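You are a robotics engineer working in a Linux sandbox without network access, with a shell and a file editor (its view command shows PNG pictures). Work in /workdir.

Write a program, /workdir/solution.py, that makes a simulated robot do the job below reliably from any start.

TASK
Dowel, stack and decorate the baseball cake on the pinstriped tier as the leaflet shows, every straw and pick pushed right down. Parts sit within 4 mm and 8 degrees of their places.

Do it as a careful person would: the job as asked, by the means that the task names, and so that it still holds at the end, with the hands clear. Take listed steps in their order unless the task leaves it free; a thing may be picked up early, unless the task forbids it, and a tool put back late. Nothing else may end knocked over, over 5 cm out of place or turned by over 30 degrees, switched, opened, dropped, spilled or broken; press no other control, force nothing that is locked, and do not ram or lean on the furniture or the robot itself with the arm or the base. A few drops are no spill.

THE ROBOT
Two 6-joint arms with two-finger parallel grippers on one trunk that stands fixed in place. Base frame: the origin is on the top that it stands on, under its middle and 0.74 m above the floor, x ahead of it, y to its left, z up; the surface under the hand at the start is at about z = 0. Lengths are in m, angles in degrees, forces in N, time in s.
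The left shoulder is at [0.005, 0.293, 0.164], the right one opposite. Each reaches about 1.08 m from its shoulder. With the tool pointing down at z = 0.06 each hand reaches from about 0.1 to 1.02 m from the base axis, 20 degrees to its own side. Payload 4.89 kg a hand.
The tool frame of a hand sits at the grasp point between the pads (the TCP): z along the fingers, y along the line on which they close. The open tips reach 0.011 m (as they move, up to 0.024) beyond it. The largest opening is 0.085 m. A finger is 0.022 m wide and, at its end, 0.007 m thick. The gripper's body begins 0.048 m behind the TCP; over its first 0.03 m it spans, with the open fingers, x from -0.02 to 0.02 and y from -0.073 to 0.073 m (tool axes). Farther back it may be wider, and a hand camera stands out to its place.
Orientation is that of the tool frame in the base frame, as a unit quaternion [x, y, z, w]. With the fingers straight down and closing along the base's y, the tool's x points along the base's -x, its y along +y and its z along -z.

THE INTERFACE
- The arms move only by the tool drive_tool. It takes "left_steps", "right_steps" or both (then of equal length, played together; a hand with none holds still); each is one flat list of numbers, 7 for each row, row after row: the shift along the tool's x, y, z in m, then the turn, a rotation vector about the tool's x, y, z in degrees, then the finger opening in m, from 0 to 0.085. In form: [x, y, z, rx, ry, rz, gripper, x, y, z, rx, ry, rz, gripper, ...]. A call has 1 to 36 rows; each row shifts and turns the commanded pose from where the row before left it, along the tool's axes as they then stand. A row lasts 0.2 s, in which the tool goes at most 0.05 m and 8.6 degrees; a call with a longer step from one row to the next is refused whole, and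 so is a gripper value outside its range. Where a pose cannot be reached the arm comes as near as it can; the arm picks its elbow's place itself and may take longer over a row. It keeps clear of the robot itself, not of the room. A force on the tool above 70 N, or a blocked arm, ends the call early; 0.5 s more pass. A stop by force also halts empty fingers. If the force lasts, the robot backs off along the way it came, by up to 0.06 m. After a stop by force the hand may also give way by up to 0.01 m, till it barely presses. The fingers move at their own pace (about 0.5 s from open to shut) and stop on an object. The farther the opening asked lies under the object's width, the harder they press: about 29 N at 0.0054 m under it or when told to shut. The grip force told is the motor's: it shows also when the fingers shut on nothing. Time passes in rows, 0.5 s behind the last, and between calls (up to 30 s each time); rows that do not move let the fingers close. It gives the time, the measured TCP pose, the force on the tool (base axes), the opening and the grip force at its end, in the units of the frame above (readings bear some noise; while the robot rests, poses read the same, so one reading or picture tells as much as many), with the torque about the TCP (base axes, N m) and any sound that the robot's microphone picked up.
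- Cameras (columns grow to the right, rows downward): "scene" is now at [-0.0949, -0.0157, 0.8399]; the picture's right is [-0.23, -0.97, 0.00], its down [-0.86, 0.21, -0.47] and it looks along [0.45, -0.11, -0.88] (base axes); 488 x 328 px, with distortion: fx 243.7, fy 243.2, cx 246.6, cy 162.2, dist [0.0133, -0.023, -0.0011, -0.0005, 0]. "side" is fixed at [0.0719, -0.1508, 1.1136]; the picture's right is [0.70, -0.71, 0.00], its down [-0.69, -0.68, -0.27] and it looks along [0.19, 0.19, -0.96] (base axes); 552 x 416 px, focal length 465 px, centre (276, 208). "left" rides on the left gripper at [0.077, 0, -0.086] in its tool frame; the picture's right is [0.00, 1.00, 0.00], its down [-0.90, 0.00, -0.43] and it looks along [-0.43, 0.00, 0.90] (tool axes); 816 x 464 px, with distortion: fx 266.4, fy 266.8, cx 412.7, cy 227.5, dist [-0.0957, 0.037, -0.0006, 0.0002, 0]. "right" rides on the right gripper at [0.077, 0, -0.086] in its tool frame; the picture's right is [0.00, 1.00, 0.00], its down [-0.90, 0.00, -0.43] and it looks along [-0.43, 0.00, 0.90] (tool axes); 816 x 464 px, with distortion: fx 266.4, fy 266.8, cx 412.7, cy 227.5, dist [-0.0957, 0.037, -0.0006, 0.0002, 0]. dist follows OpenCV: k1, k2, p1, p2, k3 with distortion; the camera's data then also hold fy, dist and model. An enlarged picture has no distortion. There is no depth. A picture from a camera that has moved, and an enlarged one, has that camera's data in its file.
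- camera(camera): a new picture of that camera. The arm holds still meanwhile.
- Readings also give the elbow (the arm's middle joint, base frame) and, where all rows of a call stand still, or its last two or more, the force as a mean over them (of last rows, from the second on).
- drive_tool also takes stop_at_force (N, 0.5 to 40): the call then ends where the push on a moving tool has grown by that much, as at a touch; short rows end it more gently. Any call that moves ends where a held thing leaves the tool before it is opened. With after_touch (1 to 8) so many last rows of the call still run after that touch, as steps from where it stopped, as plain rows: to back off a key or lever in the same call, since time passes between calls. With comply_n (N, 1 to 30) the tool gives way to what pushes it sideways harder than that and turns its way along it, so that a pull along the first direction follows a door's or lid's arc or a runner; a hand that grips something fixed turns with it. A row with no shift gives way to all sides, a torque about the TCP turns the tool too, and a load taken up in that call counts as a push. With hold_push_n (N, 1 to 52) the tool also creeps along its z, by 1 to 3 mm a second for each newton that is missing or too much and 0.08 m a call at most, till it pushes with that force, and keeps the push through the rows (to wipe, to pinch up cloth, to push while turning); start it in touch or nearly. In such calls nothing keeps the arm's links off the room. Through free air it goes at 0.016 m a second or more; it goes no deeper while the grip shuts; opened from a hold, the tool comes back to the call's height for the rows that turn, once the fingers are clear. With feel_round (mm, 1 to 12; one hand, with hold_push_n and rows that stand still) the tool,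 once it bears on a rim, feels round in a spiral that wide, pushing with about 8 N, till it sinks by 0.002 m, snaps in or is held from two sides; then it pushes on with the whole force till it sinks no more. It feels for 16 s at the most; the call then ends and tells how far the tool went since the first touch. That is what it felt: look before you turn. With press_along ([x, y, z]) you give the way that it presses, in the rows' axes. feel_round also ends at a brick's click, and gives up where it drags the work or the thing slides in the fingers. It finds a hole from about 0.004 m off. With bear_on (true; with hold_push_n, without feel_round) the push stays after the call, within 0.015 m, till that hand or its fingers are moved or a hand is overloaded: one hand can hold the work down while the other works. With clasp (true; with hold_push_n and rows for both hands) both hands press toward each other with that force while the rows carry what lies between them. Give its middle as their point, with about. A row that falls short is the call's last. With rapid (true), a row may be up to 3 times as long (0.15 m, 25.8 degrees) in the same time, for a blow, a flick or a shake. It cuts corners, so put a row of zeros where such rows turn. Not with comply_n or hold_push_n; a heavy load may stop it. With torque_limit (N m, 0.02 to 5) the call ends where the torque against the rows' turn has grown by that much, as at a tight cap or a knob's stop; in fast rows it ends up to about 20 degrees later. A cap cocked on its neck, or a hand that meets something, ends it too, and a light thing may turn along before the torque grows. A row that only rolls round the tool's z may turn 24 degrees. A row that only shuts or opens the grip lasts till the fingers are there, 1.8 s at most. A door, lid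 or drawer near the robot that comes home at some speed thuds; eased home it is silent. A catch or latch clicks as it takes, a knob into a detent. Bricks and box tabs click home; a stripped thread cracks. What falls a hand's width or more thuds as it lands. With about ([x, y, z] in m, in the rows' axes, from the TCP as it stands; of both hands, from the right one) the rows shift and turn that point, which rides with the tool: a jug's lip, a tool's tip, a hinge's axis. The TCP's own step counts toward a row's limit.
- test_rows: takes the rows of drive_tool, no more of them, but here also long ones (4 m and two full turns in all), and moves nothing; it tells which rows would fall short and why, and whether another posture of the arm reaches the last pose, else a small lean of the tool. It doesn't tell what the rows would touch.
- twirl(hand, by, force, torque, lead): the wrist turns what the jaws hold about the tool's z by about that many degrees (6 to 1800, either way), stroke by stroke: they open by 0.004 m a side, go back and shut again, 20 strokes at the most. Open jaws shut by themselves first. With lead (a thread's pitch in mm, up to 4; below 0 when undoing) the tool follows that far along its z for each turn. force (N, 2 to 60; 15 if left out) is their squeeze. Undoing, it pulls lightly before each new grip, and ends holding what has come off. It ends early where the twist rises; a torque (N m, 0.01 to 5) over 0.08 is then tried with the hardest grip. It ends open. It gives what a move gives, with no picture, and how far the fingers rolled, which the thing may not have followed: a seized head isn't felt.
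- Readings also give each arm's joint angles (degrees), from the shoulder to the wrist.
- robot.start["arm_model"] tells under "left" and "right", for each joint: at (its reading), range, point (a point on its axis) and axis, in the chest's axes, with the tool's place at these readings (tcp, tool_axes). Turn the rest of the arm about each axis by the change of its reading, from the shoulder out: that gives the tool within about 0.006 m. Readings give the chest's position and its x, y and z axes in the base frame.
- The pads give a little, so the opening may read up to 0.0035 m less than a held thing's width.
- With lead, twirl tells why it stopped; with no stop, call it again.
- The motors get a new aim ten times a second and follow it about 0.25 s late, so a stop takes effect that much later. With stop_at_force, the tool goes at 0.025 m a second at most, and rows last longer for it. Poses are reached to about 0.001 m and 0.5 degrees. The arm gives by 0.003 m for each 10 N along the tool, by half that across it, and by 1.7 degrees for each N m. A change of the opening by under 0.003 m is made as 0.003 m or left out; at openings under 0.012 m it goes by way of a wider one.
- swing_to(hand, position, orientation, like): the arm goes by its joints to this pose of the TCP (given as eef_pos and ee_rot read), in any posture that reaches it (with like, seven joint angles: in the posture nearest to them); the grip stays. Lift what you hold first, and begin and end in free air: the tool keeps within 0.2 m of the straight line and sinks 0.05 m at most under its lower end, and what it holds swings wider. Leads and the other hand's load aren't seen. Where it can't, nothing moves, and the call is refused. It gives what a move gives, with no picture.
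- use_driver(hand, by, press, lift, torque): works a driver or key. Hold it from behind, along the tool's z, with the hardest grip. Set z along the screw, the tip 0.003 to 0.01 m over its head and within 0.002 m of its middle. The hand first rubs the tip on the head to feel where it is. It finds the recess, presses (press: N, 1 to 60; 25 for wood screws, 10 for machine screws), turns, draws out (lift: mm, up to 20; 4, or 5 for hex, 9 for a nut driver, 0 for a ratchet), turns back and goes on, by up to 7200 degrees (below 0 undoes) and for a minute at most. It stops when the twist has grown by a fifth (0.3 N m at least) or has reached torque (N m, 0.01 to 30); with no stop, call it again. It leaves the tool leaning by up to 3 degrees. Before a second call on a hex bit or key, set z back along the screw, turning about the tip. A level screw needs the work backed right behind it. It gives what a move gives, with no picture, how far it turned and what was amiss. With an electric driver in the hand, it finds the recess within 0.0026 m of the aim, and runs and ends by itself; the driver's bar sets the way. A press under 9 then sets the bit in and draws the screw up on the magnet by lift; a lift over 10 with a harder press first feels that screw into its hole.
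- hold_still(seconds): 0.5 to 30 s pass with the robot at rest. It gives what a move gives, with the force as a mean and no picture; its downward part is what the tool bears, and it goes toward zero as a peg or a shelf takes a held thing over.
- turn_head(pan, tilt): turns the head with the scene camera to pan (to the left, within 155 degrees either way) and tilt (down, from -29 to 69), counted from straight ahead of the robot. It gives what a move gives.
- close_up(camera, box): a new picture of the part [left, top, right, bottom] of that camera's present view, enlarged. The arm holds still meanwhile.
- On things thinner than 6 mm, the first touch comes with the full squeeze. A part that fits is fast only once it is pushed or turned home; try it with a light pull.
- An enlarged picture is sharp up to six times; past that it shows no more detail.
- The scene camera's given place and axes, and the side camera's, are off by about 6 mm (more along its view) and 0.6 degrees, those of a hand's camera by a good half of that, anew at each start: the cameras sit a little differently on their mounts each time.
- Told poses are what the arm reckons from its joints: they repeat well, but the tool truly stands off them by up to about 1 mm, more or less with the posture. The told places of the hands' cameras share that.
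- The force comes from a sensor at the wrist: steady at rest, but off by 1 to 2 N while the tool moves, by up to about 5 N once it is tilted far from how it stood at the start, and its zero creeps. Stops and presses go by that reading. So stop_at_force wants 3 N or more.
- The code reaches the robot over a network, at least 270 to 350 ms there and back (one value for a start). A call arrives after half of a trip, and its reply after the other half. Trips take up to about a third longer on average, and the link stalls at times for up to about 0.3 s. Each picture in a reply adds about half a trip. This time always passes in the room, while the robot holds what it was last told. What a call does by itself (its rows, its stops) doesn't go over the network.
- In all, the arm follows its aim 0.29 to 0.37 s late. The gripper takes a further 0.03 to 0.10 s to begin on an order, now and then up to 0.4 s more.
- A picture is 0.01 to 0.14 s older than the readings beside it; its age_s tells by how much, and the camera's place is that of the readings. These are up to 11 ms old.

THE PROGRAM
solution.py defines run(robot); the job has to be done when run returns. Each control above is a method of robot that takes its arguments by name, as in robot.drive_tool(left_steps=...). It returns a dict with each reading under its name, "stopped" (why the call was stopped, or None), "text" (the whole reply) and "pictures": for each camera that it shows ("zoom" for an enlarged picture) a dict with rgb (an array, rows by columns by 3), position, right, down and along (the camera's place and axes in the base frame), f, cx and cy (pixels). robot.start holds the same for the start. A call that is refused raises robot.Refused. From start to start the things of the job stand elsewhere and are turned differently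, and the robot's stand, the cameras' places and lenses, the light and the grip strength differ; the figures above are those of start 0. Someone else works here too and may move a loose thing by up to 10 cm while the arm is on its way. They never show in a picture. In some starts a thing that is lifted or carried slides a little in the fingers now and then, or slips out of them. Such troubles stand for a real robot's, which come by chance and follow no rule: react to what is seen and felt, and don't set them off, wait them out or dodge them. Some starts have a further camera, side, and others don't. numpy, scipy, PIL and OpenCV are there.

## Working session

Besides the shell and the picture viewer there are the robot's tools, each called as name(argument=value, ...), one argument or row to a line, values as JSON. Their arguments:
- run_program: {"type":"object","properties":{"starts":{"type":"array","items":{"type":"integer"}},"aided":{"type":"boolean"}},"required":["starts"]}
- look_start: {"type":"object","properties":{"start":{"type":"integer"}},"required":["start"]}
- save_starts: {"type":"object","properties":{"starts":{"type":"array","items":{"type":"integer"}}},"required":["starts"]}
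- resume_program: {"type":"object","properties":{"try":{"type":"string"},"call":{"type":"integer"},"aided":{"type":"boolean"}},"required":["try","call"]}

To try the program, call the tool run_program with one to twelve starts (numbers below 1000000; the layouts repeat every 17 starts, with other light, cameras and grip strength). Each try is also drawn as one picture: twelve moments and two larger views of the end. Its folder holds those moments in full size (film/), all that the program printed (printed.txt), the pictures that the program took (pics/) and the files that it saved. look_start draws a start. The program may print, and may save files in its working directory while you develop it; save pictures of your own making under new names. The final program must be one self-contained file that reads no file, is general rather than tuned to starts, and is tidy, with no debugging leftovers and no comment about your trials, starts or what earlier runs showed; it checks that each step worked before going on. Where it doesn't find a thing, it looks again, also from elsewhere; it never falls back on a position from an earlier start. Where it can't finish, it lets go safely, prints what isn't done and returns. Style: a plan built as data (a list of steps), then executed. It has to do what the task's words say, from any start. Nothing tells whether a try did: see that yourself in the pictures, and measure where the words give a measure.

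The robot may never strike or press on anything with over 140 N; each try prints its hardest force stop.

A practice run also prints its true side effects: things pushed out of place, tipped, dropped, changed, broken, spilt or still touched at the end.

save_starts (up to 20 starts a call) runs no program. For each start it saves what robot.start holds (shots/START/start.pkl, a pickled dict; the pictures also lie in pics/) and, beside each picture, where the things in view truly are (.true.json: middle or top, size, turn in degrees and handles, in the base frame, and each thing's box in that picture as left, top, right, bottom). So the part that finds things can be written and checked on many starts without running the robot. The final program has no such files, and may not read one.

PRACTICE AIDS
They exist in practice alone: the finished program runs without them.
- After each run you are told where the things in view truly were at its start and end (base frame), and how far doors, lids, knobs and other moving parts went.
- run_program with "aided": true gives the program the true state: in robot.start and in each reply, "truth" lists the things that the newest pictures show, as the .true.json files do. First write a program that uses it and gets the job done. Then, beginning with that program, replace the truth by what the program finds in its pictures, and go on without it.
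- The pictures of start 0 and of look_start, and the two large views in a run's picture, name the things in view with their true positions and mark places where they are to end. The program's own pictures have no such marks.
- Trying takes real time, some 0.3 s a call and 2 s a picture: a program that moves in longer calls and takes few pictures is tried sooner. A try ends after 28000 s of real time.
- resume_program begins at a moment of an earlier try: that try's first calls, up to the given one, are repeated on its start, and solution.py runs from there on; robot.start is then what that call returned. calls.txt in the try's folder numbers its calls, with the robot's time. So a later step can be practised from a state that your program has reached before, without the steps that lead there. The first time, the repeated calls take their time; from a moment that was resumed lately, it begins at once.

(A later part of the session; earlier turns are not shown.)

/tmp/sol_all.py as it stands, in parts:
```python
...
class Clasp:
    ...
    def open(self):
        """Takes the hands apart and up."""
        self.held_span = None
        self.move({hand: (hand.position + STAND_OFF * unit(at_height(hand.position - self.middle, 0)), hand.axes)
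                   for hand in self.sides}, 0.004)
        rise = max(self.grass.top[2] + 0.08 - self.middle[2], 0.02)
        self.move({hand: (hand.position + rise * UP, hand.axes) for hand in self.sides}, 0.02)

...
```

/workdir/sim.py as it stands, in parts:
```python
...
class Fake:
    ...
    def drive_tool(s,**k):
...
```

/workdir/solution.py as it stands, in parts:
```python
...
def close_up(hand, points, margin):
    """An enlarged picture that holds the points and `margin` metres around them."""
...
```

```bash
cd /workdir && ls runs/042_start*/ | head -30; for d in runs/042_start*; do echo $d; cut -c1-900 $d/printed.txt; done
```

```text
runs/042_start42/:
calls.txt
film
film.png
pics
printed.txt
solution.py

runs/042_start43/:
calls.txt
film
film.png
pics
printed.txt
solution.py

runs/042_start50/:
calls.txt
film
film.png
pics
printed.txt
solution.py

runs/042_start52/:
calls.txt
film
film.png
pics
printed.txt
runs/042_start42
still 8.0>8.0/0(1.5s) 6.0>5.5/0(1.5s) 5.5>5.5/0(1.6s) 4.8>5.3/0(1.6s) 4.8>3.9/0(1.5s) 4.0>4.4/0(1.6s) 3.0>2.8/0(1.6s)
moving 6.0>5.5/0,5.5/0 4.8>5.3/0,5.3/0 4.0>3.9/0,3.9/0
staged 9.9/0>6.0>6.9/0 9.2/0>5.5>5.5/0 9.7/0>4.8>5.5/0 9.2/0>4.0>3.2/0
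small 12.0>12.0/0 11.0>11.3/0 10.0>10.3/0 9.0>10.3/0 8.0>8.5/0 7.0>8.5/0 6.0>5.5/0 5.0>5.5/0 4.0>5.5/0

runs/042_start43
still 8.0>7.9/0(1.6s) 6.0>5.6/0(1.7s) 5.5>5.6/0(1.6s) 4.8>5.2/0(1.6s) 4.8>4.3/0(1.6s) 4.0>2.9/0(1.6s) 3.0>2.0/0(1.6s)
moving 6.0>5.9/0,5.9/0 4.8>4.3/0,4.3/0 4.0>4.9/0,4.9/0
staged 9.5/0>6.0>5.6/0 9.5/0>5.5>5.2/0 10.1/0>4.8>4.3/0 10.4/0>4.0>2.9/0
small 12.0>12.1/0 11.0>10.8/0 10.0>10.1/0 9.0>10.1/0 8.0>7.9/0 7.0>7.9/0 6.0>6.5/0 5.0>6.5/0 4.0>3.2/0

runs/042_start50
still 8.0>8.0/0(1.6s) 6.0>5.6/0(1.6s) 5.5>5.6/0(1.6s) 4.8>4.8/0(1.6s) 4.8>4.0/0(1.5s) 4.0>4.0/0(1.6s) 3.0>2.0/0(1.5s)
moving 6.0>6.4/0,6.4/0 4.8>4.4/0,4.4/0 4.0>3.2/0,3.2/0
staged 10.4/0>6.0>6.4/0 9.2/0>5.5>4.4/0 9.2/0>4.8>4.4/0 10.4/0>4.0>2.8/0
small 12.0>12.0/0 11.0>10.8/0 10.0>10.0/0 9.0>10.0/0 8.0>8.0/0 7.0>8.0/0 6.0>6.4/0 5.0>6.4/0 4.0>4.4/0

runs/042_start52
still 8.0>7.6/0(1.6s) 6.0>5.8/0(1.5s) 5.5>5.0/0(1.6s) 4.8>4.3/0(1.6s) 4.8>5.0/0(1.6s) 4.0>4.3/0(1.6s) 3.0>3.2/0(1.6s)
moving 6.0>6.8/0,6.8/0 4.8>5.0/0,5.0/0 4.0>4.7/0,4.7/0
staged 9.7/0>6.0>5.8/0 9.4/0>5.5>5.8/0 10.4/0>4.8>4.7/0 10.1/0>4.0>4.0/0
small 12.0>11.9/0 11.0>11.9/0 10.0>10.1/0 9.0>10.1/0 8.0>7.9/0 7.0>7.9/0 6.0>6.5/0 5.0>6.5/0 4.0>4.0/0
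```

```bash
cd /workdir && for s in 36 42 43 44 47 49 50 51 52 54; do echo -n "$s: "; grep -B2 "pre red\|pre yellow\|pre star" runs/041_start$s/log.txt | grep "stance" | tr '\n' ';'; echo; done; awk '$2>862 && $2<880' runs/041_start42/calls.txt | cut -c1-150;  awk '$2>868 && $2<880' runs/041_start50/calls.txt | cut -c1-150; awk '$2>870 && $2<882' runs/041_start52/calls.txt | cut -c1-150; awk '$2>856 && $2<868' runs/041_start44/calls.txt | cut -c1-150; awk '$2>844 && $2<855' runs/041_start51/calls.txt | cut -c1-150
```

```text
36: 1016 stance right 0.8 0;1063 stance right 1.1 8;1105 stance right 1.1 8;
42:  860 stance right 12.3 16; 903 stance right 13.0 16; 990 stance right 0.2 0;
43:  857 stance right 0.6 0; 902 stance right 0.4 0; 945 stance right 0.2 0;
44:  854 stance right 0.5 0; 899 stance right 0.4 0; 972 stance right 0.3 0;1028 stance right 1.0 8;
47:  912 stance right 0.7 0; 959 stance right 0.4 0;1005 stance right 0.3 0;
49:  906 stance right 0.6 0; 951 stance right 3.6 24; 997 stance right 1.5 16;
50:  856 stance right 0.8 0; 920 stance right 0.4 0; 962 stance right 0.4 0;
51:  836 stance right 0.7 0; 880 stance right 0.6 0; 920 stance right 0.9 0;
52:  865 stance right 0.0 0; 893 stance right 0.0 0; 922 stance right 0.0 0; 936 stance right 0.0 0; 942 stance right 1.1 8; 985 stance right 0.1 0;
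54:  906 stance right 1.4 8; 957 stance right 0.4 0;1010 stance right 0.9 8;
335 866.2 s drive_tool
336 866.5 s close_up
337 868.7 s drive_tool
338 872.3 s drive_tool
339 874.0 s drive_tool
340 876.6 s drive_tool
335 869.6 s drive_tool
336 869.9 s close_up
337 872.1 s drive_tool
338 875.6 s drive_tool
339 877.4 s drive_tool
337 870.8 s drive_tool
338 871.2 s close_up
339 873.4 s drive_tool
340 877.0 s drive_tool
341 879.2 s drive_tool
342 881.8 s drive_tool
333 857.2 s drive_tool
334 857.5 s close_up
335 859.7 s drive_tool
336 863.3 s drive_tool
337 864.9 s drive_tool
338 867.5 s drive_tool
342 844.8 s drive_tool
343 845.1 s close_up
344 847.1 s drive_tool
345 850.6 s drive_tool
346 852.3 s drive_tool
347 854.7 s drive_tool
```

```bash
cd /workdir && cat > /tmp/g.py <<'F'
SEQ = [0.0048]
def run(robot):
    out = []
    for o in SEQ:
        r = robot.drive_tool(right_steps=[0, 0, 0, 0, 0, 0, o] * 2)
        out.append('%.1f>%.1f/%.0f' % (o * 1000, r['right_grip_width'] * 1000, r['right_grasp_force']))
    print(*out, r['right_wrist_force'], r['right_wrist_torque'])
    print(r['text'][-600:])
F
cp /tmp/g.py solution.py
```

```text
(no output)
```

resume_program(
  try="041_start42",
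  call=338,
)

```text
start 42: the program ran to its end; ended at 874 s after 1 calls; force stops 0; side effects: pennant red broken; pennant red is still touched; picture: runs/044_start42/film.png
truly, at the start (base frame, m): pinstriped tier middle [0.369, -0.425, 0.054], turned -89.0 degrees; grass tier middle [0.428, -0.161, 0.031], turned -80.0 degrees; baseball tier middle [0.439, -0.676, 0.039], turned 46.0 degrees; long dowel straw middle [0.264, -0.253, 0.067], turned 94.0 degrees; long dowel straw middle [0.304, -0.158, 0.067], turned 94.0 degrees; long dowel straw middle [0.307, -0.204, 0.067], turned 94.0 degrees; long dowel straw middle [0.31, -0.25, 0.067], turned 94.0 degrees; short dowel straw middle [0.255, -0.116, 0.049], turned 94.0 degrees; short dowel straw middle [0.258, -0.161, 0.049], turned 94.0 degrees; short dowel straw middle [0.261, -0.207, 0.049], turned 94.0 degrees; centre rod middle [0.3, -0.112, 0.099], turned 94.0 degrees; bat candle middle [0.172, -0.625, 0.063], turned 98.0 degrees; bat candle middle [0.178, -0.671, 0.063], turned 98.0 degrees; bat candle middle [0.184, -0.717, 0.063], turned 98.0 degrees; bat candle middle [0.19, -0.762, 0.063], turned 98.0 degrees; bat candle middle [0.223, -0.665, 0.063], turned 98.0 degrees
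truly, at the end (base frame, m): pinstriped tier middle [0.368, -0.425, 0.054], turned -89.0 degrees; grass tier middle [0.368, -0.423, 0.138], turned -89.0 degrees; baseball tier middle [0.369, -0.425, 0.208], turned -90.0 degrees; long dowel straw middle [0.399, -0.454, 0.059], turned 57.0 degrees; long dowel straw middle [0.337, -0.395, 0.059], turned 50.0 degrees; long dowel straw middle [0.339, -0.455, 0.059], turned 42.0 degrees; long dowel straw middle [0.398, -0.393, 0.059], turned 61.0 degrees; short dowel straw middle [0.399, -0.422, 0.14], turned 59.0 degrees; short dowel straw middle [0.352, -0.396, 0.14], turned 80.0 degrees; short dowel straw middle [0.353, -0.449, 0.14], turned 35.0 degrees; centre rod middle [0.368, -0.424, 0.106], turned 31.0 degrees; bat candle middle [0.283, -0.428, 0.128], turned -112.0 degrees; bat candle middle [0.297, -0.472, 0.128], turned -72.0 degrees; bat candle middle [0.332, -0.503, 0.128], turned -63.0 degrees; bat candle middle [0.329, -0.348, 0.128], turned -152.0 degrees; bat candle middle [0.295, -0.38, 0.128], turned -71.0 degrees
4.8>3.9/30 [-2.2, 1.8, -0.6] [-0.28, -0.33, 0.12]
 -32.5]
left_elbow: [0.1159, 0.3702, 0.5821]
right_eef_pos: [0.216, -0.6145, 0.1372]
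right_ee_rot: [-0.695, 0.705, -0.101, -0.099]
right_wrist_force: [-2.2, 1.8, -0.6]
right_mean force: [-1.97, 1.67, -0.53]
right_wrist_torque: [-0.28, -0.33, 0.12]
right_grip_width: 0.0039
right_grasp_force: 29.7
right_joint angles: [-81.0, -50.4, 0.0, 154.1, 119.8, 92.4, -170.6]
right_elbow: [0.0158, -0.0961, 0.435]
right joints allow a turn about the tool's z of: [340.0, 0.0]
chest position: [-0.0001, 0.0001, 0.1639]
chest axes: [[1.0, 0.0, 0.0], [0.0, 1.0, 0.0], [0.0, 0.0, 1.0]]
head pan, tilt: [-45.6, 55.0]
```

```bash
cd /workdir && cat > /tmp/g.py <<'F'
SEQ = [0.012, 0.009, 0.0075, 0.0064, 0.006, 0.0056, 0.0052, 0.0048, 0.0048]
def run(robot):
    r = robot.start
    print(r['right_wrist_force'], r['right_wrist_torque'])
    for o in SEQ:
        r = robot.drive_tool(right_steps=[0, 0, 0, 0, 0, 0, o] * 2)
        print('%.1f>%.1f/%.0f' % (o * 1000, r['right_grip_width'] * 1000, r['right_grasp_force']), r['right_wrist_force'], r['right_wrist_torque'])
F
cp /tmp/g.py solution.py
```

```text
(no output)
```

resume_program(
  try="041_start42",
  call=338,
)

```text
start 42: the program ran to its end; ended at 886 s after 9 calls; force stops 0; side effects: pennant red is still touched; picture: runs/045_start42/film.png
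truly, at the start (base frame, m): pinstriped tier middle [0.369, -0.425, 0.054], turned -89.0 degrees; grass tier middle [0.428, -0.161, 0.031], turned -80.0 degrees; baseball tier middle [0.439, -0.676, 0.039], turned 46.0 degrees; long dowel straw middle [0.264, -0.253, 0.067], turned 94.0 degrees; long dowel straw middle [0.304, -0.158, 0.067], turned 94.0 degrees; long dowel straw middle [0.307, -0.204, 0.067], turned 94.0 degrees; long dowel straw middle [0.31, -0.25, 0.067], turned 94.0 degrees; short dowel straw middle [0.255, -0.116, 0.049], turned 94.0 degrees; short dowel straw middle [0.258, -0.161, 0.049], turned 94.0 degrees; short dowel straw middle [0.261, -0.207, 0.049], turned 94.0 degrees; centre rod middle [0.3, -0.112, 0.099], turned 94.0 degrees; bat candle middle [0.172, -0.625, 0.063], turned 98.0 degrees; bat candle middle [0.178, -0.671, 0.063], turned 98.0 degrees; bat candle middle [0.184, -0.717, 0.063], turned 98.0 degrees; bat candle middle [0.19, -0.762, 0.063], turned 98.0 degrees; bat candle middle [0.223, -0.665, 0.063], turned 98.0 degrees
truly, at the end (base frame, m): pinstriped tier middle [0.368, -0.425, 0.054], turned -89.0 degrees; grass tier middle [0.368, -0.423, 0.138], turned -89.0 degrees; baseball tier middle [0.369, -0.425, 0.208], turned -90.0 degrees; bat candle middle [0.332, -0.503, 0.128], turned -63.0 degrees; bat candle middle [0.329, -0.348, 0.128], turned -152.0 degrees; bat candle middle [0.295, -0.38, 0.128], turned -71.0 degrees; pennant middle [0.214, -0.591, 0.072], turned 96.0 degrees; pennant middle [0.239, -0.783, 0.072], turned -82.0 degrees; star topper middle [0.229, -0.71, 0.061], turned -82.0 degrees; topper holder middle [0.204, -0.69, 0.02], turned -82.0 degrees
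[-1.9, 1.7, -0.5] [-0.24, -0.25, 0.11]
12.0>11.5/0 [-1.7, 1.6, -0.5] [-0.24, -0.23, 0.1]
9.0>9.7/0 [-1.9, 1.9, -0.3] [-0.26, -0.26, 0.11]
7.5>7.1/0 [-1.7, 1.4, -0.3] [-0.2, -0.24, 0.1]
6.4>7.1/0 [-1.6, 1.7, -0.2] [-0.24, -0.21, 0.1]
6.0>7.1/0 [-2.0, 1.7, -0.5] [-0.24, -0.27, 0.12]
5.6>7.1/0 [-1.9, 1.8, -0.1] [-0.25, -0.25, 0.11]
5.2>5.5/5 [-1.8, 1.5, -0.5] [-0.23, -0.27, 0.11]
4.8>5.5/5 [-1.4, 1.4, -0.3] [-0.22, -0.23, 0.1]
4.8>5.5/5 [-1.8, 1.6, -0.2] [-0.24, -0.3, 0.11]
```

```bash
cd /workdir && ls runs/043_start52 runs/043_start52/film runs/043_start52/pics | head -60; sed -n 1,200p runs/041_start52/log.txt | grep -n "" | sed -n '/== red/,$p' | head -5; sed -n '/== red/,$p' runs/041_start52/log.txt | cut -c1-160 | head -30
```

```text
runs/043_start52:
001_glance_left.pkl
002_glance_right.pkl
003_cal_left.pkl
004_cal_left.pkl
005_cal_left.pkl
006_cal_right.pkl
007_cal_right.pkl
008_cal_right.pkl
009_examine_rack.pkl
010_examine_ball.pkl
011_examine_base.pkl
012_examine_grass.pkl
013_examine_rack.pkl
014_leaflet.pkl
calls.txt
film
film.png
log.txt
pics
printed.txt
solution.py
w_checking_the_cameras.world
w_finding_the_parts.world
w_measuring_the_parts.world
w_x.world

runs/043_start52/film:
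00_0s.png
01_32s.png
02_53s.png
03_70s.png
04_92s.png
05_115s.png
06_136s.png
07_162s.png
08_192s.png
09_232s.png
10_274s.png
11_318s.png

runs/043_start52/pics:
000_left.json
000_left.png
000_right.json
000_right.png
000_scene.json
000_scene.png
000_side.json
000_side.png
002_left.json
002_left.png
003_right.json
003_right.png
006_zoom.json
006_zoom.png
010_zoom.json
010_zoom.png
013_zoom.json
013_zoom.png
 865 == red pennant
 865 stance right 0.0 0
 871 pre red pennant 0.7 1.0 [1.  6.6]
 879 grip False 0.0032 33.4
 882 TROUBLE the red pennant has slipped out
 882 == red pennant
 888 measure rack 1.0 [0. 2.]
 888 unclear {'red pennant'}
 893 measure base 0.99 [0. 0.]
 893 stance right 0.0 0
 900 pre red pennant 0.31 1.0 [-1.2  5.8]
 907 grip False 0.0032 3.5
 910 TROUBLE the red pennant has slipped out
 910 == red pennant
 916 measure rack 0.98 [0. 0.]
 916 unclear {'red pennant'}
 922 measure base 0.98 [0. 0.]
 922 stance right 0.0 0
 928 pre red pennant 0.28 0.04 [0.5 7.4]
 928 TROUBLE the red pennant is not where it was
 928 == red pennant
 930 measure rack 0.98 [0. 0.]
 930 unclear {'red pennant'}
 936 measure base 0.98 [0. 0.]
 936 stance right 0.0 0
 942 pre red pennant 0.28 0.04 [0.5 8.3]
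 942 TROUBLE the red pennant is not where it was
 942 == yellow pennant
 942 stance right 1.1 8
 950 pre yellow pennant 0.7 0.88 [-1.5 -3.7]
```

View /workdir/runs/043_start52/film.png

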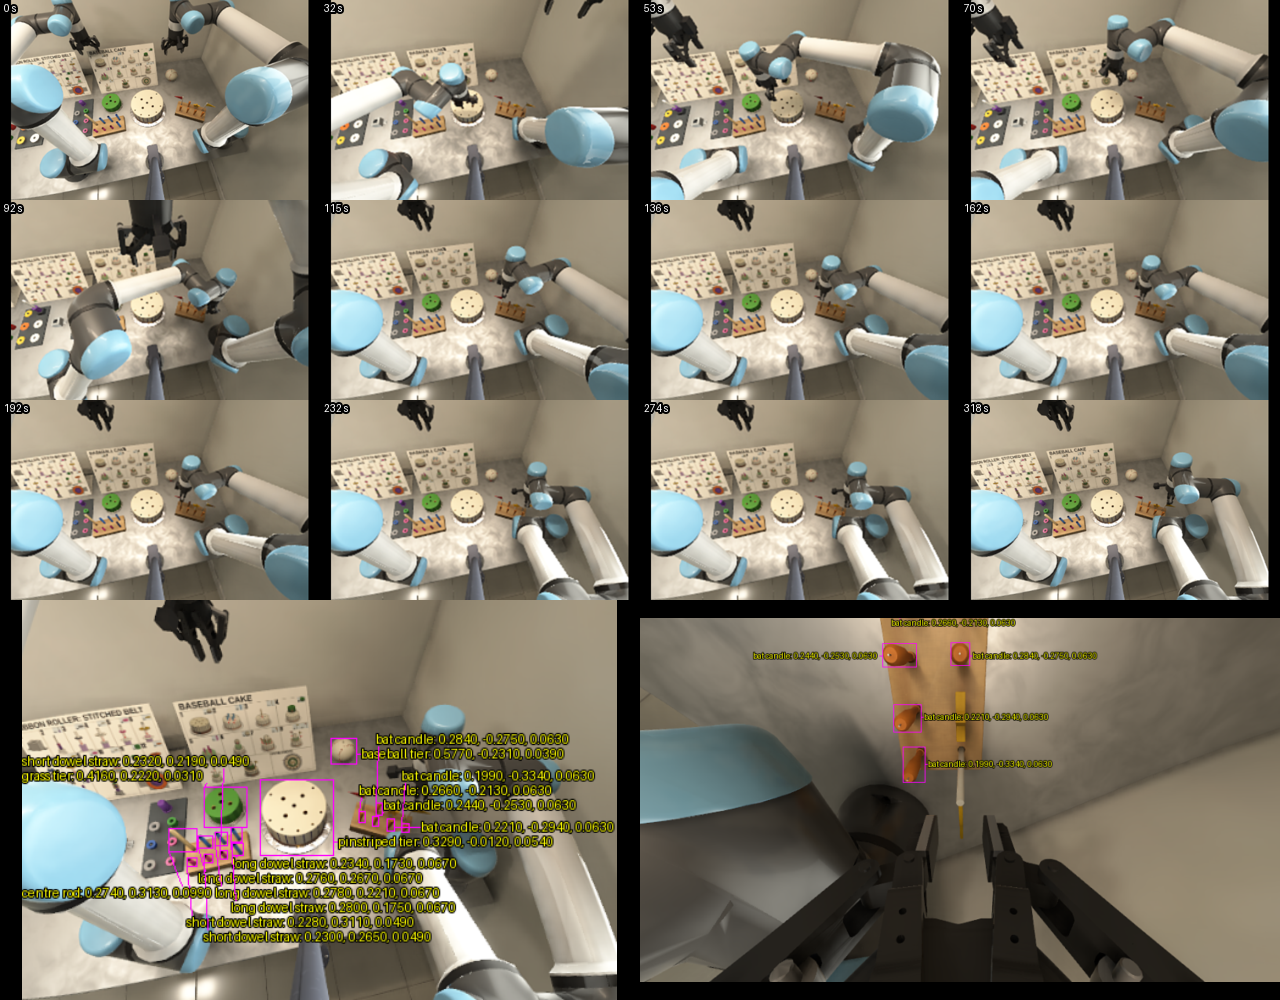

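```bash
cd /workdir && awk '$2>100 && $2<240' runs/043_start52/calls.txt | awk '{printf "%s:%s:%s ", $1,$2,substr($4,1,2)}'; echo; cat src/p4_view.py | sed -n 1,137p
```

```text
36:100.3:dr 37:101.8:dr 38:104.0:dr 39:109.2:dr 40:114.7:dr 41:115.0:cl 42:117.2:dr 43:120.8:dr 44:122.2:dr 45:123.8:dr 46:125.4:dr 47:126.9:dr 48:128.5:dr 49:130.1:dr 50:131.7:dr 51:133.3:dr 52:134.8:dr 53:136.4:dr 54:138.0:dr 55:139.6:dr 56:141.1:dr 57:142.7:dr 58:144.3:dr 59:145.8:dr 60:147.4:dr 61:149.0:dr 62:150.6:dr 63:152.1:dr 64:153.7:dr 65:155.3:dr 66:156.9:dr 67:158.5:dr 68:160.1:dr 69:161.6:dr 70:163.2:dr 71:164.8:dr 72:166.4:dr 73:168.0:dr 74:169.6:dr 75:171.2:dr 76:172.7:dr 77:174.3:dr 78:175.9:dr 79:177.4:dr 80:179.0:dr 81:181.2:dr 82:182.8:dr 83:184.4:dr 84:186.0:dr 85:187.6:dr 86:189.1:dr 87:190.7:dr 88:192.3:dr 89:193.8:dr 90:195.4:dr 91:197.0:dr 92:198.5:dr 93:200.1:dr 94:201.7:dr 95:203.2:dr 96:204.8:dr 97:206.4:dr 98:208.0:dr 99:209.6:dr 100:211.3:dr 101:213.5:dr 102:220.0:dr 103:220.3:cl 104:222.5:dr 105:226.1:dr 106:227.7:dr 107:229.3:dr 108:230.8:dr 109:232.4:dr 110:234.0:dr 111:235.6:dr 112:236.9:dr 113:238.5:dr 


# ---------------------------------------------------------------- cameras

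CAMERA_AXES = np.array([[0.0, 1.0, 0.0], [-0.902, 0.0, -0.432], [-0.432, 0.0, 0.902]])
CLEAR_RAY = np.array([-np.sin(np.radians(10)), 0.0, np.cos(np.radians(10))])
TONES = np.array([[1 / 3, 1 / 3, 1 / 3], [1, 0, -1], [-0.5, 1, -0.5]], np.float32)
LIGHT, WARM, GREEN = range(3)
LOOK_TILTS = (10, 20, 0, 30, -10, 42, -22)


class View:
    """A hand camera's picture, with its geometry corrected by what is known of the mount."""

    def __init__(self, picture, hand):
        self.rgb = np.ascontiguousarray(picture['rgb'])
        self.focus = np.array([picture['f'], picture.get('fy', picture['f'])], float)
        self.middle = np.array([picture['cx'], picture['cy']], float)
        self.lens = np.array(picture.get('dist', np.zeros(5)), float)
        self.told = (np.array(picture['position'], float),
                     np.array([picture['right'], picture['down'], picture['along']], float))
        self.tcp, self.name = hand.position, hand.name  # dev
        self.tool, self.grey = hand.axes, hand.grey
        self.remount(hand.mount)

    @cached_property
    def _logs(self):
        return np.log(cv2.GaussianBlur(self.rgb.astype(np.float32), (0, 0), 0.7) + 10) @ TONES.T

    def measure_grey(self):
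        """The tones of the bench, from a wide picture's part that is clear of the fingers."""
        return np.median(self._logs[:len(self.rgb) * 5 // 9], axis=(0, 1))

    @cached_property
    def tones(self):
        """Brightness, warmth and greenness, as log ratios to the bench's grey."""
        return self._logs - self.grey

    def slopes(self, blur):
        """How the tones change to the right and downward, over one blur width."""
        smooth = cv2.GaussianBlur(self.tones * np.float32([1, 1, 1.5]), (0, 0), blur)
        return [slope * blur for slope in np.gradient(smooth, axis=(1, 0))]

    def remount(self, mount):
        """Applies a shift (m) and a turn (rad) of the camera, both in the tool's axes."""
        self.origin = self.told[0] + self.tool @ mount[:3]
        self.axes = self.told[1] @ Rotation.from_rotvec(self.tool @ mount[3:]).as_matrix().T

    def project(self, points):
        local = (np.asarray(points, float) - self.origin) @ self.axes.T
        flat = local[..., :2] / np.maximum(local[..., 2:], 1e-3)
        square = np.minimum((flat ** 2).sum(-1, keepdims=True), 4.0)
        return self.middle + self.focus * flat * (1 + self.lens[0] * square + self.lens[1] * square ** 2)

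    def rays(self, pixels):
        bent = flat = (np.asarray(pixels, float) - self.middle) / self.focus
        for _ in range(8):
            square = (flat ** 2).sum(-1, keepdims=True)
            flat = bent / (1 + self.lens[0] * square + self.lens[1] * square ** 2)
        return flat @ self.axes[:2] + self.axes[2]

    def on_level(self, pixels, z):
        rays = self.rays(pixels)
        return self.origin + rays * (z - self.origin[2]) / rays[..., 2:]

    def pixel_size(self, point):
        return float((point - self.origin) @ self.axes[2] / self.focus[0])

    def holds(self, points, border=2):
        pixels = self.project(points)
        return ((pixels >= border) & (pixels < np.array(self.rgb.shape[1::-1]) - border)).all(-1)

    def clear_of_fingers(self, points):
        local = (points - self.origin) @ self.tool
        return local[..., 0] > -0.66 * local[..., 2]

    def sample(self, image, points):
        """The values of an image of this view where the points appear."""
        pixels = self.project(points).astype(np.float32)
        flat = pixels.reshape(-1, 2)
        table = np.resize(flat, (len(flat) // 1000 + 1, 1000, 2))
        values = cv2.remap(image, table, None, cv2.INTER_LINEAR, borderMode=cv2.BORDER_REPLICATE)
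        return values.reshape(-1, *image.shape[2:])[:len(flat)].reshape(*pixels.shape[:-1], *image.shape[2:])


def picture(hand):
    return View(hand.rig.call('camera', camera=hand.name)['pictures'][hand.name], hand)


def close_up(hand, points, margin):
    """An enlarged picture that holds the points and `margin` metres around them."""
    lens = hand.rig.lenses[hand.name]
    axes = CAMERA_AXES @ hand.axes.T
    wide = View(dict(lens, position=hand.position + hand.axes @ CAMERA,
                     right=axes[0], down=axes[1], along=axes[2]), hand)
    points = np.atleast_2d(points)
    pixels, pad = wide.project(points), margin / wide.pixel_size(points.mean(0))
    low, high = pixels.min(0) - pad, pixels.max(0) + pad
    size = np.array(wide.rgb.shape[1::-1], float)
    box = size * np.clip(((high - low) / size).max(), 1 / 6, 1)
    corner = np.clip((low + high - box) / 2, 0, size - box)
    return zoom(hand, [*corner, *(corner + box)])


def zoom(hand, box):
    reply = hand.rig.call('close_up', camera=hand.name, box=[int(round(v)) for v in box])
    return View(reply['pictures']['zoom'], hand)


def viewpoint(hand, target, distance, yaws, tilts, ignore, partner):
    """The cheapest posture that has the target in the part of the picture clear of the fingers."""
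    best = (np.inf, None)
    for rank, tilt in enumerate(tilts):
        if best[0] <= rank:
            break
        offset = -fingers_down(0, tilt) @ (CAMERA + distance * CLEAR_RAY)
        visit = Visit(target + offset[2] * UP, 0.0, hand.opening, [target], aside=offset[0], unseen=ignore)
        axes = np.array([fingers_down(yaw, tilt) for yaw in yaws])
        joints = visit.postures(hand.arm, axes)[:, 0]
        cost = visit.costs(hand, axes, partner) + rank + np.nan_to_num(abs(joints - hand.joints)).max(1) / 100
        if cost.min() < best[0]:
            best = (cost.min(), joints[cost.argmin()])
    return best


def go_and_look(hands, target, distance, yaws=ROUND_YAWS, tilts=LOOK_TILTS, ignore=()):
    """Takes one of the hands to where its camera sees the target, if need be from farther; gives that hand."""
    for distance in distance * np.array([1, 1.5, 2.2]):
        options = [(*viewpoint(hand, target, distance, yaws, tilts, ignore, False), hand) for hand in hands]
        for cost, joints, hand in sorted(options, key=lambda o: o[0] + 6 * o[2].arm.distance(target)):
            if np.isfinite(cost):
                hand.partner.make_way(np.linspace(hand.joints, joints, 8))
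                cost, joints = viewpoint(hand, target, distance, yaws, tilts, ignore, True)
            if np.isfinite(cost) and hand.way_to(joints, partner=False)[0] is not None:
                hand.travel(joints)
                return hand
    raise OutOfReach('no camera can get there')
```

```bash
cd /workdir && cat > /tmp/g.py <<'F'
import cv2, numpy as np
SEQ = [0.0052, 0.03, 0.0052, 0.03, 0.0052, 0.03, 0.0052, 0.03]
def run(robot):
    tiles = []
    def shot():
        z = robot.close_up(camera='right', box=[330, 250, 500, 400])['pictures']['zoom']['rgb']
        tiles.append(cv2.resize(z, (400, 353), interpolation=cv2.INTER_AREA))
    shot()
    for o in SEQ:
        r = robot.drive_tool(right_steps=[0, 0, 0, 0, 0, 0, o] * 2)
        print('%.1f>%.1f/%.0f' % (o * 1000, r['right_grip_width'] * 1000, r['right_grasp_force']), r['right_wrist_force'])
        shot()
    cv2.imwrite('tiles.png', np.vstack([np.hstack(tiles[i:i + 3]) for i in (0, 3, 6)])[:, :, ::-1])
F
cp /tmp/g.py solution.py
```

```text
(no output)
```

resume_program(
  try="043_start52",
  call=78,
)

```text
start 52: the program ran to its end; ended at 193 s after 17 calls; force stops 0; side effects: none; picture: runs/046_start52/film.png
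truly, at the start (base frame, m): pinstriped tier middle [0.329, -0.012, 0.054], turned -91.0 degrees; grass tier middle [0.416, 0.222, 0.031], turned -84.0 degrees; baseball tier middle [0.577, -0.231, 0.039], turned -160.0 degrees; long dowel straw middle [0.234, 0.173, 0.067], turned 93.0 degrees; long dowel straw middle [0.276, 0.267, 0.067], turned 93.0 degrees; long dowel straw middle [0.278, 0.221, 0.067], turned 93.0 degrees; long dowel straw middle [0.28, 0.175, 0.067], turned 93.0 degrees; short dowel straw middle [0.228, 0.311, 0.049], turned 93.0 degrees; short dowel straw middle [0.23, 0.265, 0.049], turned 93.0 degrees; short dowel straw middle [0.232, 0.219, 0.049], turned 93.0 degrees; centre rod middle [0.274, 0.313, 0.099], turned 93.0 degrees; bat candle middle [0.266, -0.213, 0.063], turned 61.0 degrees; bat candle middle [0.244, -0.253, 0.063], turned 61.0 degrees; bat candle middle [0.221, -0.294, 0.063], turned 61.0 degrees; bat candle middle [0.199, -0.334, 0.063], turned 61.0 degrees; bat candle middle [0.284, -0.275, 0.063], turned 61.0 degrees
truly, at the end (base frame, m): pinstriped tier middle [0.329, -0.012, 0.054], turned -91.0 degrees; grass tier middle [0.416, 0.222, 0.031], turned -84.0 degrees; baseball tier middle [0.577, -0.231, 0.039], turned -160.0 degrees; long dowel straw middle [0.234, 0.173, 0.067], turned 93.0 degrees; long dowel straw middle [0.276, 0.267, 0.067], turned 93.0 degrees; long dowel straw middle [0.278, 0.221, 0.067], turned 93.0 degrees; long dowel straw middle [0.28, 0.175, 0.067], turned 93.0 degrees; short dowel straw middle [0.228, 0.311, 0.049], turned 93.0 degrees; short dowel straw middle [0.23, 0.265, 0.049], turned 93.0 degrees; short dowel straw middle [0.232, 0.219, 0.049], turned 93.0 degrees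; centre rod middle [0.274, 0.313, 0.099], turned 93.0 degrees; bat candle middle [0.266, -0.213, 0.063], turned 61.0 degrees; bat candle middle [0.244, -0.253, 0.063], turned 61.0 degrees; bat candle middle [0.221, -0.294, 0.063], turned 61.0 degrees; bat candle middle [0.199, -0.334, 0.063], turned 61.0 degrees; bat candle middle [0.284, -0.275, 0.063], turned 61.0 degrees
5.2>5.8/5 [0.6, -0.6, 0.5]
30.0>29.9/0 [0.7, -0.5, 0.2]
5.2>6.1/0 [0.7, -0.6, 0.3]
30.0>29.9/0 [0.5, -0.5, 0.3]
5.2>6.1/0 [0.6, -0.4, 0.3]
30.0>29.9/0 [0.7, -0.3, 0.3]
5.2>5.8/6 [0.5, -0.7, 0.5]
30.0>29.9/0 [0.3, -0.4, -0.1]
```

View /workdir/runs/046_start52/tiles.png

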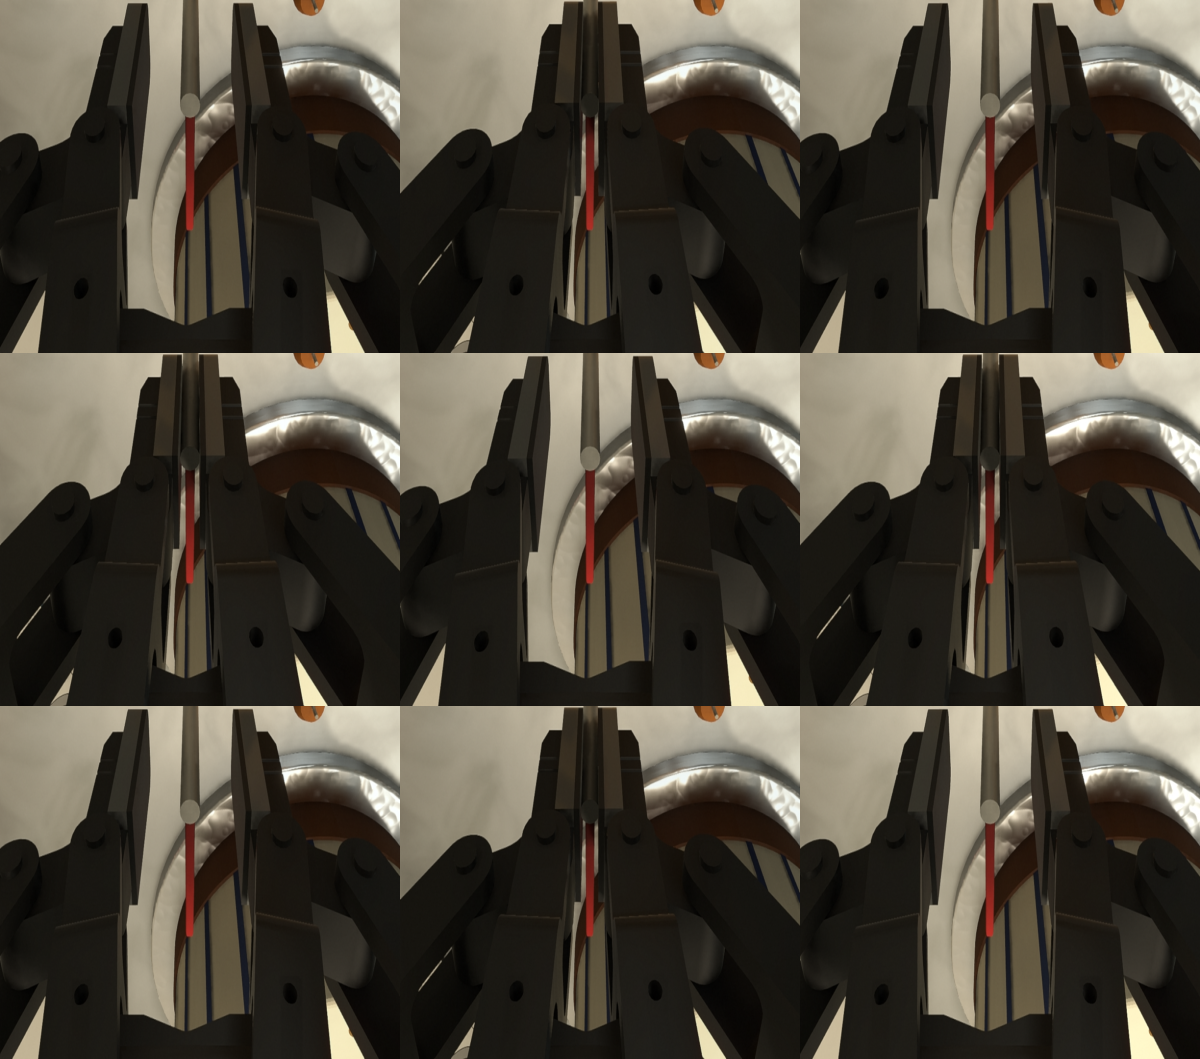

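```bash
cd /workdir && sed -n 76,84p runs/043_start52/calls.txt; head -3 runs/043_start52/calls.txt; cat runs/043_start52/log.txt | tail -8
```

```text
76 172.7 s drive_tool
77 174.3 s drive_tool
78 175.9 s drive_tool
79 177.4 s drive_tool
80 179.0 s drive_tool
81 181.2 s drive_tool
82 182.8 s drive_tool
83 184.4 s drive_tool
84 186.0 s drive_tool
1 2.9 s drive_tool
2 3.2 s camera
3 3.8 s camera
  78 measure rack 0.9 [4. 2.]
  78 unclear set()
  81 line [1. 0. 0.] [(0.05, 0.47)]
  81 measured base [ 0.3298 -0.0119] 179.0 grass [0.4159 0.221 ] 66.0 rack [ 0.2533 -0.2849] 61.0 rack [0.254 0.242] 92.5 ball [ 0.5773 -0.2312] 110.5 Room(right_wall=-0.5274368191228521, leaflet_foot=0.5218666666666667, leaflet_end=-0.12088904476126647, neighbour=0.3689375731985509)
  81 == x
  86 stance left 0.8 0
 109 stance right 0.3 0
 214 stance right 1.1 8
```

```bash
cd /workdir && cat > /tmp/gt.py <<'F'
def run(robot):
    out = []; t = robot.start['time_s']
    for o in SEQ:
        r = robot.drive_tool(right_steps=[0, 0, 0, 0, 0, 0, o / 1000] * 2)
        out.append('%.1f>%.1f/%.0f(%.1f)' % (o, r['right_grip_width'] * 1000, r['right_grasp_force'], r['time_s'] - t)); t = r['time_s']
        if r['right_grasp_force'] > 22: break
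    print(*out)
F
(echo "SEQ=[5.2, 30, 5.2, 25, 30, 5.2, 25, 30, 5.0, 25, 30, 4.8, 25, 30, 4.8, 18, 30, 4.8, 27, 4.8, 33, 4.8, 36, 4.8, 22, 4.8, 15, 4.8]"; cat /tmp/gt.py) > solution.py
```

```text
(no output)
```

resume_program(
  try="041_start42",
  call=338,
)

```text
start 42: the program ran to its end; ended at 917 s after 28 calls; force stops 0; side effects: pennant red is still touched; picture: runs/047_start42/film.png
truly, at the start (base frame, m): pinstriped tier middle [0.369, -0.425, 0.054], turned -89.0 degrees; grass tier middle [0.428, -0.161, 0.031], turned -80.0 degrees; baseball tier middle [0.439, -0.676, 0.039], turned 46.0 degrees; long dowel straw middle [0.264, -0.253, 0.067], turned 94.0 degrees; long dowel straw middle [0.304, -0.158, 0.067], turned 94.0 degrees; long dowel straw middle [0.307, -0.204, 0.067], turned 94.0 degrees; long dowel straw middle [0.31, -0.25, 0.067], turned 94.0 degrees; short dowel straw middle [0.255, -0.116, 0.049], turned 94.0 degrees; short dowel straw middle [0.258, -0.161, 0.049], turned 94.0 degrees; short dowel straw middle [0.261, -0.207, 0.049], turned 94.0 degrees; centre rod middle [0.3, -0.112, 0.099], turned 94.0 degrees; bat candle middle [0.172, -0.625, 0.063], turned 98.0 degrees; bat candle middle [0.178, -0.671, 0.063], turned 98.0 degrees; bat candle middle [0.184, -0.717, 0.063], turned 98.0 degrees; bat candle middle [0.19, -0.762, 0.063], turned 98.0 degrees; bat candle middle [0.223, -0.665, 0.063], turned 98.0 degrees
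truly, at the end (base frame, m): pinstriped tier middle [0.368, -0.425, 0.054], turned -89.0 degrees; grass tier middle [0.368, -0.423, 0.138], turned -89.0 degrees; baseball tier middle [0.369, -0.425, 0.208], turned -90.0 degrees; bat candle middle [0.332, -0.503, 0.128], turned -63.0 degrees; bat candle middle [0.329, -0.348, 0.128], turned -152.0 degrees; bat candle middle [0.295, -0.38, 0.128], turned -71.0 degrees; pennant middle [0.215, -0.591, 0.072], turned 93.0 degrees; pennant middle [0.239, -0.783, 0.072], turned -82.0 degrees; star topper middle [0.229, -0.71, 0.061], turned -82.0 degrees; topper holder middle [0.203, -0.69, 0.02], turned -82.0 degrees
5.2>6.0/1(1.6) 30.0>29.9/0(1.5) 5.2>6.0/0(1.6) 25.0>24.8/0(1.6) 30.0>29.9/0(1.5) 5.2>6.0/0(1.6) 25.0>24.8/0(1.6) 30.0>29.9/0(1.9) 5.0>6.0/0(1.6) 25.0>24.8/0(1.6) 30.0>29.9/0(1.5) 4.8>5.5/5(1.6) 25.0>24.8/0(1.6) 30.0>29.9/0(1.5) 4.8>5.5/6(1.6) 18.0>17.9/0(1.6) 30.0>29.9/0(1.5) 4.8>5.5/6(1.6) 27.0>26.9/0(1.6) 4.8>5.5/6(1.5) 33.0>32.9/0(1.6) 4.8>5.5/6(1.5) 36.0>36.1/0(1.6) 4.8>5.5/6(1.6) 22.0>22.1/0(1.6) 4.8>5.5/6(1.5) 15.0>14.7/0(1.6) 4.8>5.5/6(1.5)
```

```bash
cd /workdir && cat > /tmp/g.py <<'F'
import cv2, numpy as np
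def run(robot):
    tiles = []
    def shot():
        z = robot.close_up(camera='right', box=[330, 250, 500, 400])['pictures']['zoom']['rgb']
        tiles.append(cv2.resize(z, (400, 353), interpolation=cv2.INTER_AREA))
    t = robot.start['time_s']; print(t)
    for o in [0.0052, 0.03, 0.0052, None, 0.03, None, 0.0052, None]:
        if o is None: shot(); continue
        r = robot.drive_tool(right_steps=[0, 0, 0, 0, 0, 0, o] * 2)
        print('%.1f>%.1f/%.0f' % (o * 1000, r['right_grip_width'] * 1000, r['right_grasp_force']), round(r['time_s'] - t, 2), r['stopped'], r['text'][:200].split('\n')[0]); t = r['time_s']
    cv2.imwrite('tiles.png', np.hstack(tiles)[:, :, ::-1])
F
cp /tmp/g.py solution.py
```

```text
(no output)
```

resume_program(
  try="043_start52",
  call=78,
)

```text
start 52: the program ran to its end; ended at 186 s after 8 calls; force stops 0; side effects: none; picture: runs/048_start52/film.png
truly, at the start (base frame, m): pinstriped tier middle [0.329, -0.012, 0.054], turned -91.0 degrees; grass tier middle [0.416, 0.222, 0.031], turned -84.0 degrees; baseball tier middle [0.577, -0.231, 0.039], turned -160.0 degrees; long dowel straw middle [0.234, 0.173, 0.067], turned 93.0 degrees; long dowel straw middle [0.276, 0.267, 0.067], turned 93.0 degrees; long dowel straw middle [0.278, 0.221, 0.067], turned 93.0 degrees; long dowel straw middle [0.28, 0.175, 0.067], turned 93.0 degrees; short dowel straw middle [0.228, 0.311, 0.049], turned 93.0 degrees; short dowel straw middle [0.23, 0.265, 0.049], turned 93.0 degrees; short dowel straw middle [0.232, 0.219, 0.049], turned 93.0 degrees; centre rod middle [0.274, 0.313, 0.099], turned 93.0 degrees; bat candle middle [0.266, -0.213, 0.063], turned 61.0 degrees; bat candle middle [0.244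, -0.253, 0.063], turned 61.0 degrees; bat candle middle [0.221, -0.294, 0.063], turned 61.0 degrees; bat candle middle [0.199, -0.334, 0.063], turned 61.0 degrees; bat candle middle [0.284, -0.275, 0.063], turned 61.0 degrees
truly, at the end (base frame, m): pinstriped tier middle [0.329, -0.012, 0.054], turned -91.0 degrees; grass tier middle [0.416, 0.222, 0.031], turned -84.0 degrees; baseball tier middle [0.577, -0.231, 0.039], turned -160.0 degrees; long dowel straw middle [0.234, 0.173, 0.067], turned 93.0 degrees; long dowel straw middle [0.276, 0.267, 0.067], turned 93.0 degrees; long dowel straw middle [0.278, 0.221, 0.067], turned 93.0 degrees; long dowel straw middle [0.28, 0.175, 0.067], turned 93.0 degrees; short dowel straw middle [0.228, 0.311, 0.049], turned 93.0 degrees; short dowel straw middle [0.23, 0.265, 0.049], turned 93.0 degrees; short dowel straw middle [0.232, 0.219, 0.049], turned 93.0 degrees; centre rod middle [0.274, 0.313, 0.099], turned 93.0 degrees; bat candle middle [0.266, -0.213, 0.063], turned 61.0 degrees; bat candle middle [0.244, -0.253, 0.063], turned 61.0 degrees; bat candle middle [0.221, -0.294, 0.063], turned 61.0 degrees; bat candle middle [0.199, -0.334, 0.063], turned 61.0 degrees; bat candle middle [0.284, -0.275, 0.063], turned 61.0 degrees
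175.9
5.2>5.8/5 1.5 None time_s: 177.4
30.0>29.9/0 1.6 None time_s: 179.0
5.2>5.8/0 2.2 None time_s: 181.2
30.0>29.5/0 2.1 None time_s: 183.3
5.2>5.8/0 2.1 None time_s: 185.4
```

View /workdir/runs/048_start52/tiles.png

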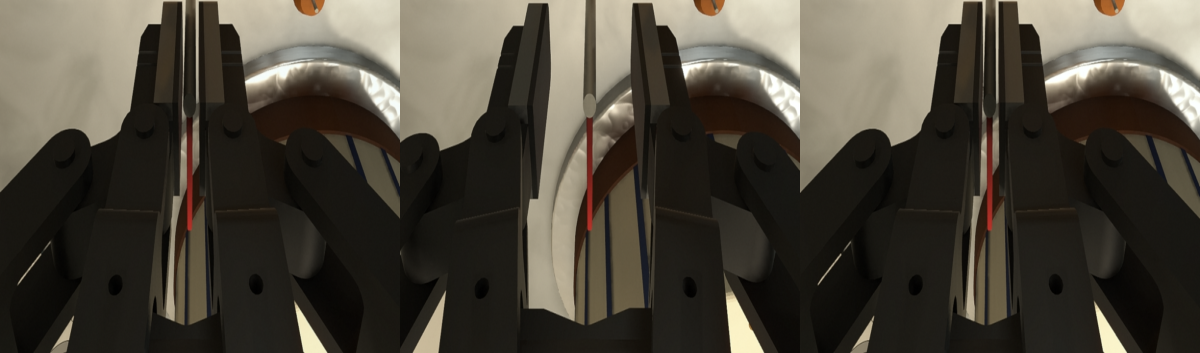

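```bash
cd /workdir; ls runs | tail -5; cat runs/048_start52/calls.txt | tail -9
```

```text
044_start42
045_start42
046_start52
047_start42
048_start52
78 175.9 s drive_tool
79 177.4 s drive_tool
80 179.0 s drive_tool
81 181.2 s drive_tool
82 181.6 s close_up
83 183.3 s drive_tool
84 183.7 s close_up
85 185.4 s drive_tool
86 185.8 s close_up
```

```bash
cd /workdir && cat > solution.py <<'F'
import numpy as np, collections, pickle
def run(robot):
    rng = np.random.default_rng(1); t = robot.start['time_s']; log = []
    def g(o):
        nonlocal t
        r = robot.drive_tool(right_steps=[0, 0, 0, 0, 0, 0, o / 1000] * 2, left_steps=[0, 0, 0, 0, 0, 0, o / 1000] * 2) if False else robot.drive_tool(right_steps=[0, 0, 0, 0, 0, 0, o / 1000] * 2)
        dt = r['time_s'] - t; t = r['time_s']
        return round(r['right_grip_width'] * 1000, 1), round(dt, 1)
    for i in range(330):
        wide = (30, 14, 9.5)[i % 3]
        a = g(wide); b = g(5.2); log.append((wide, *a, *b))
    pickle.dump(log, open('log.pkl', 'wb'))
F
```

```text
(no output)
```

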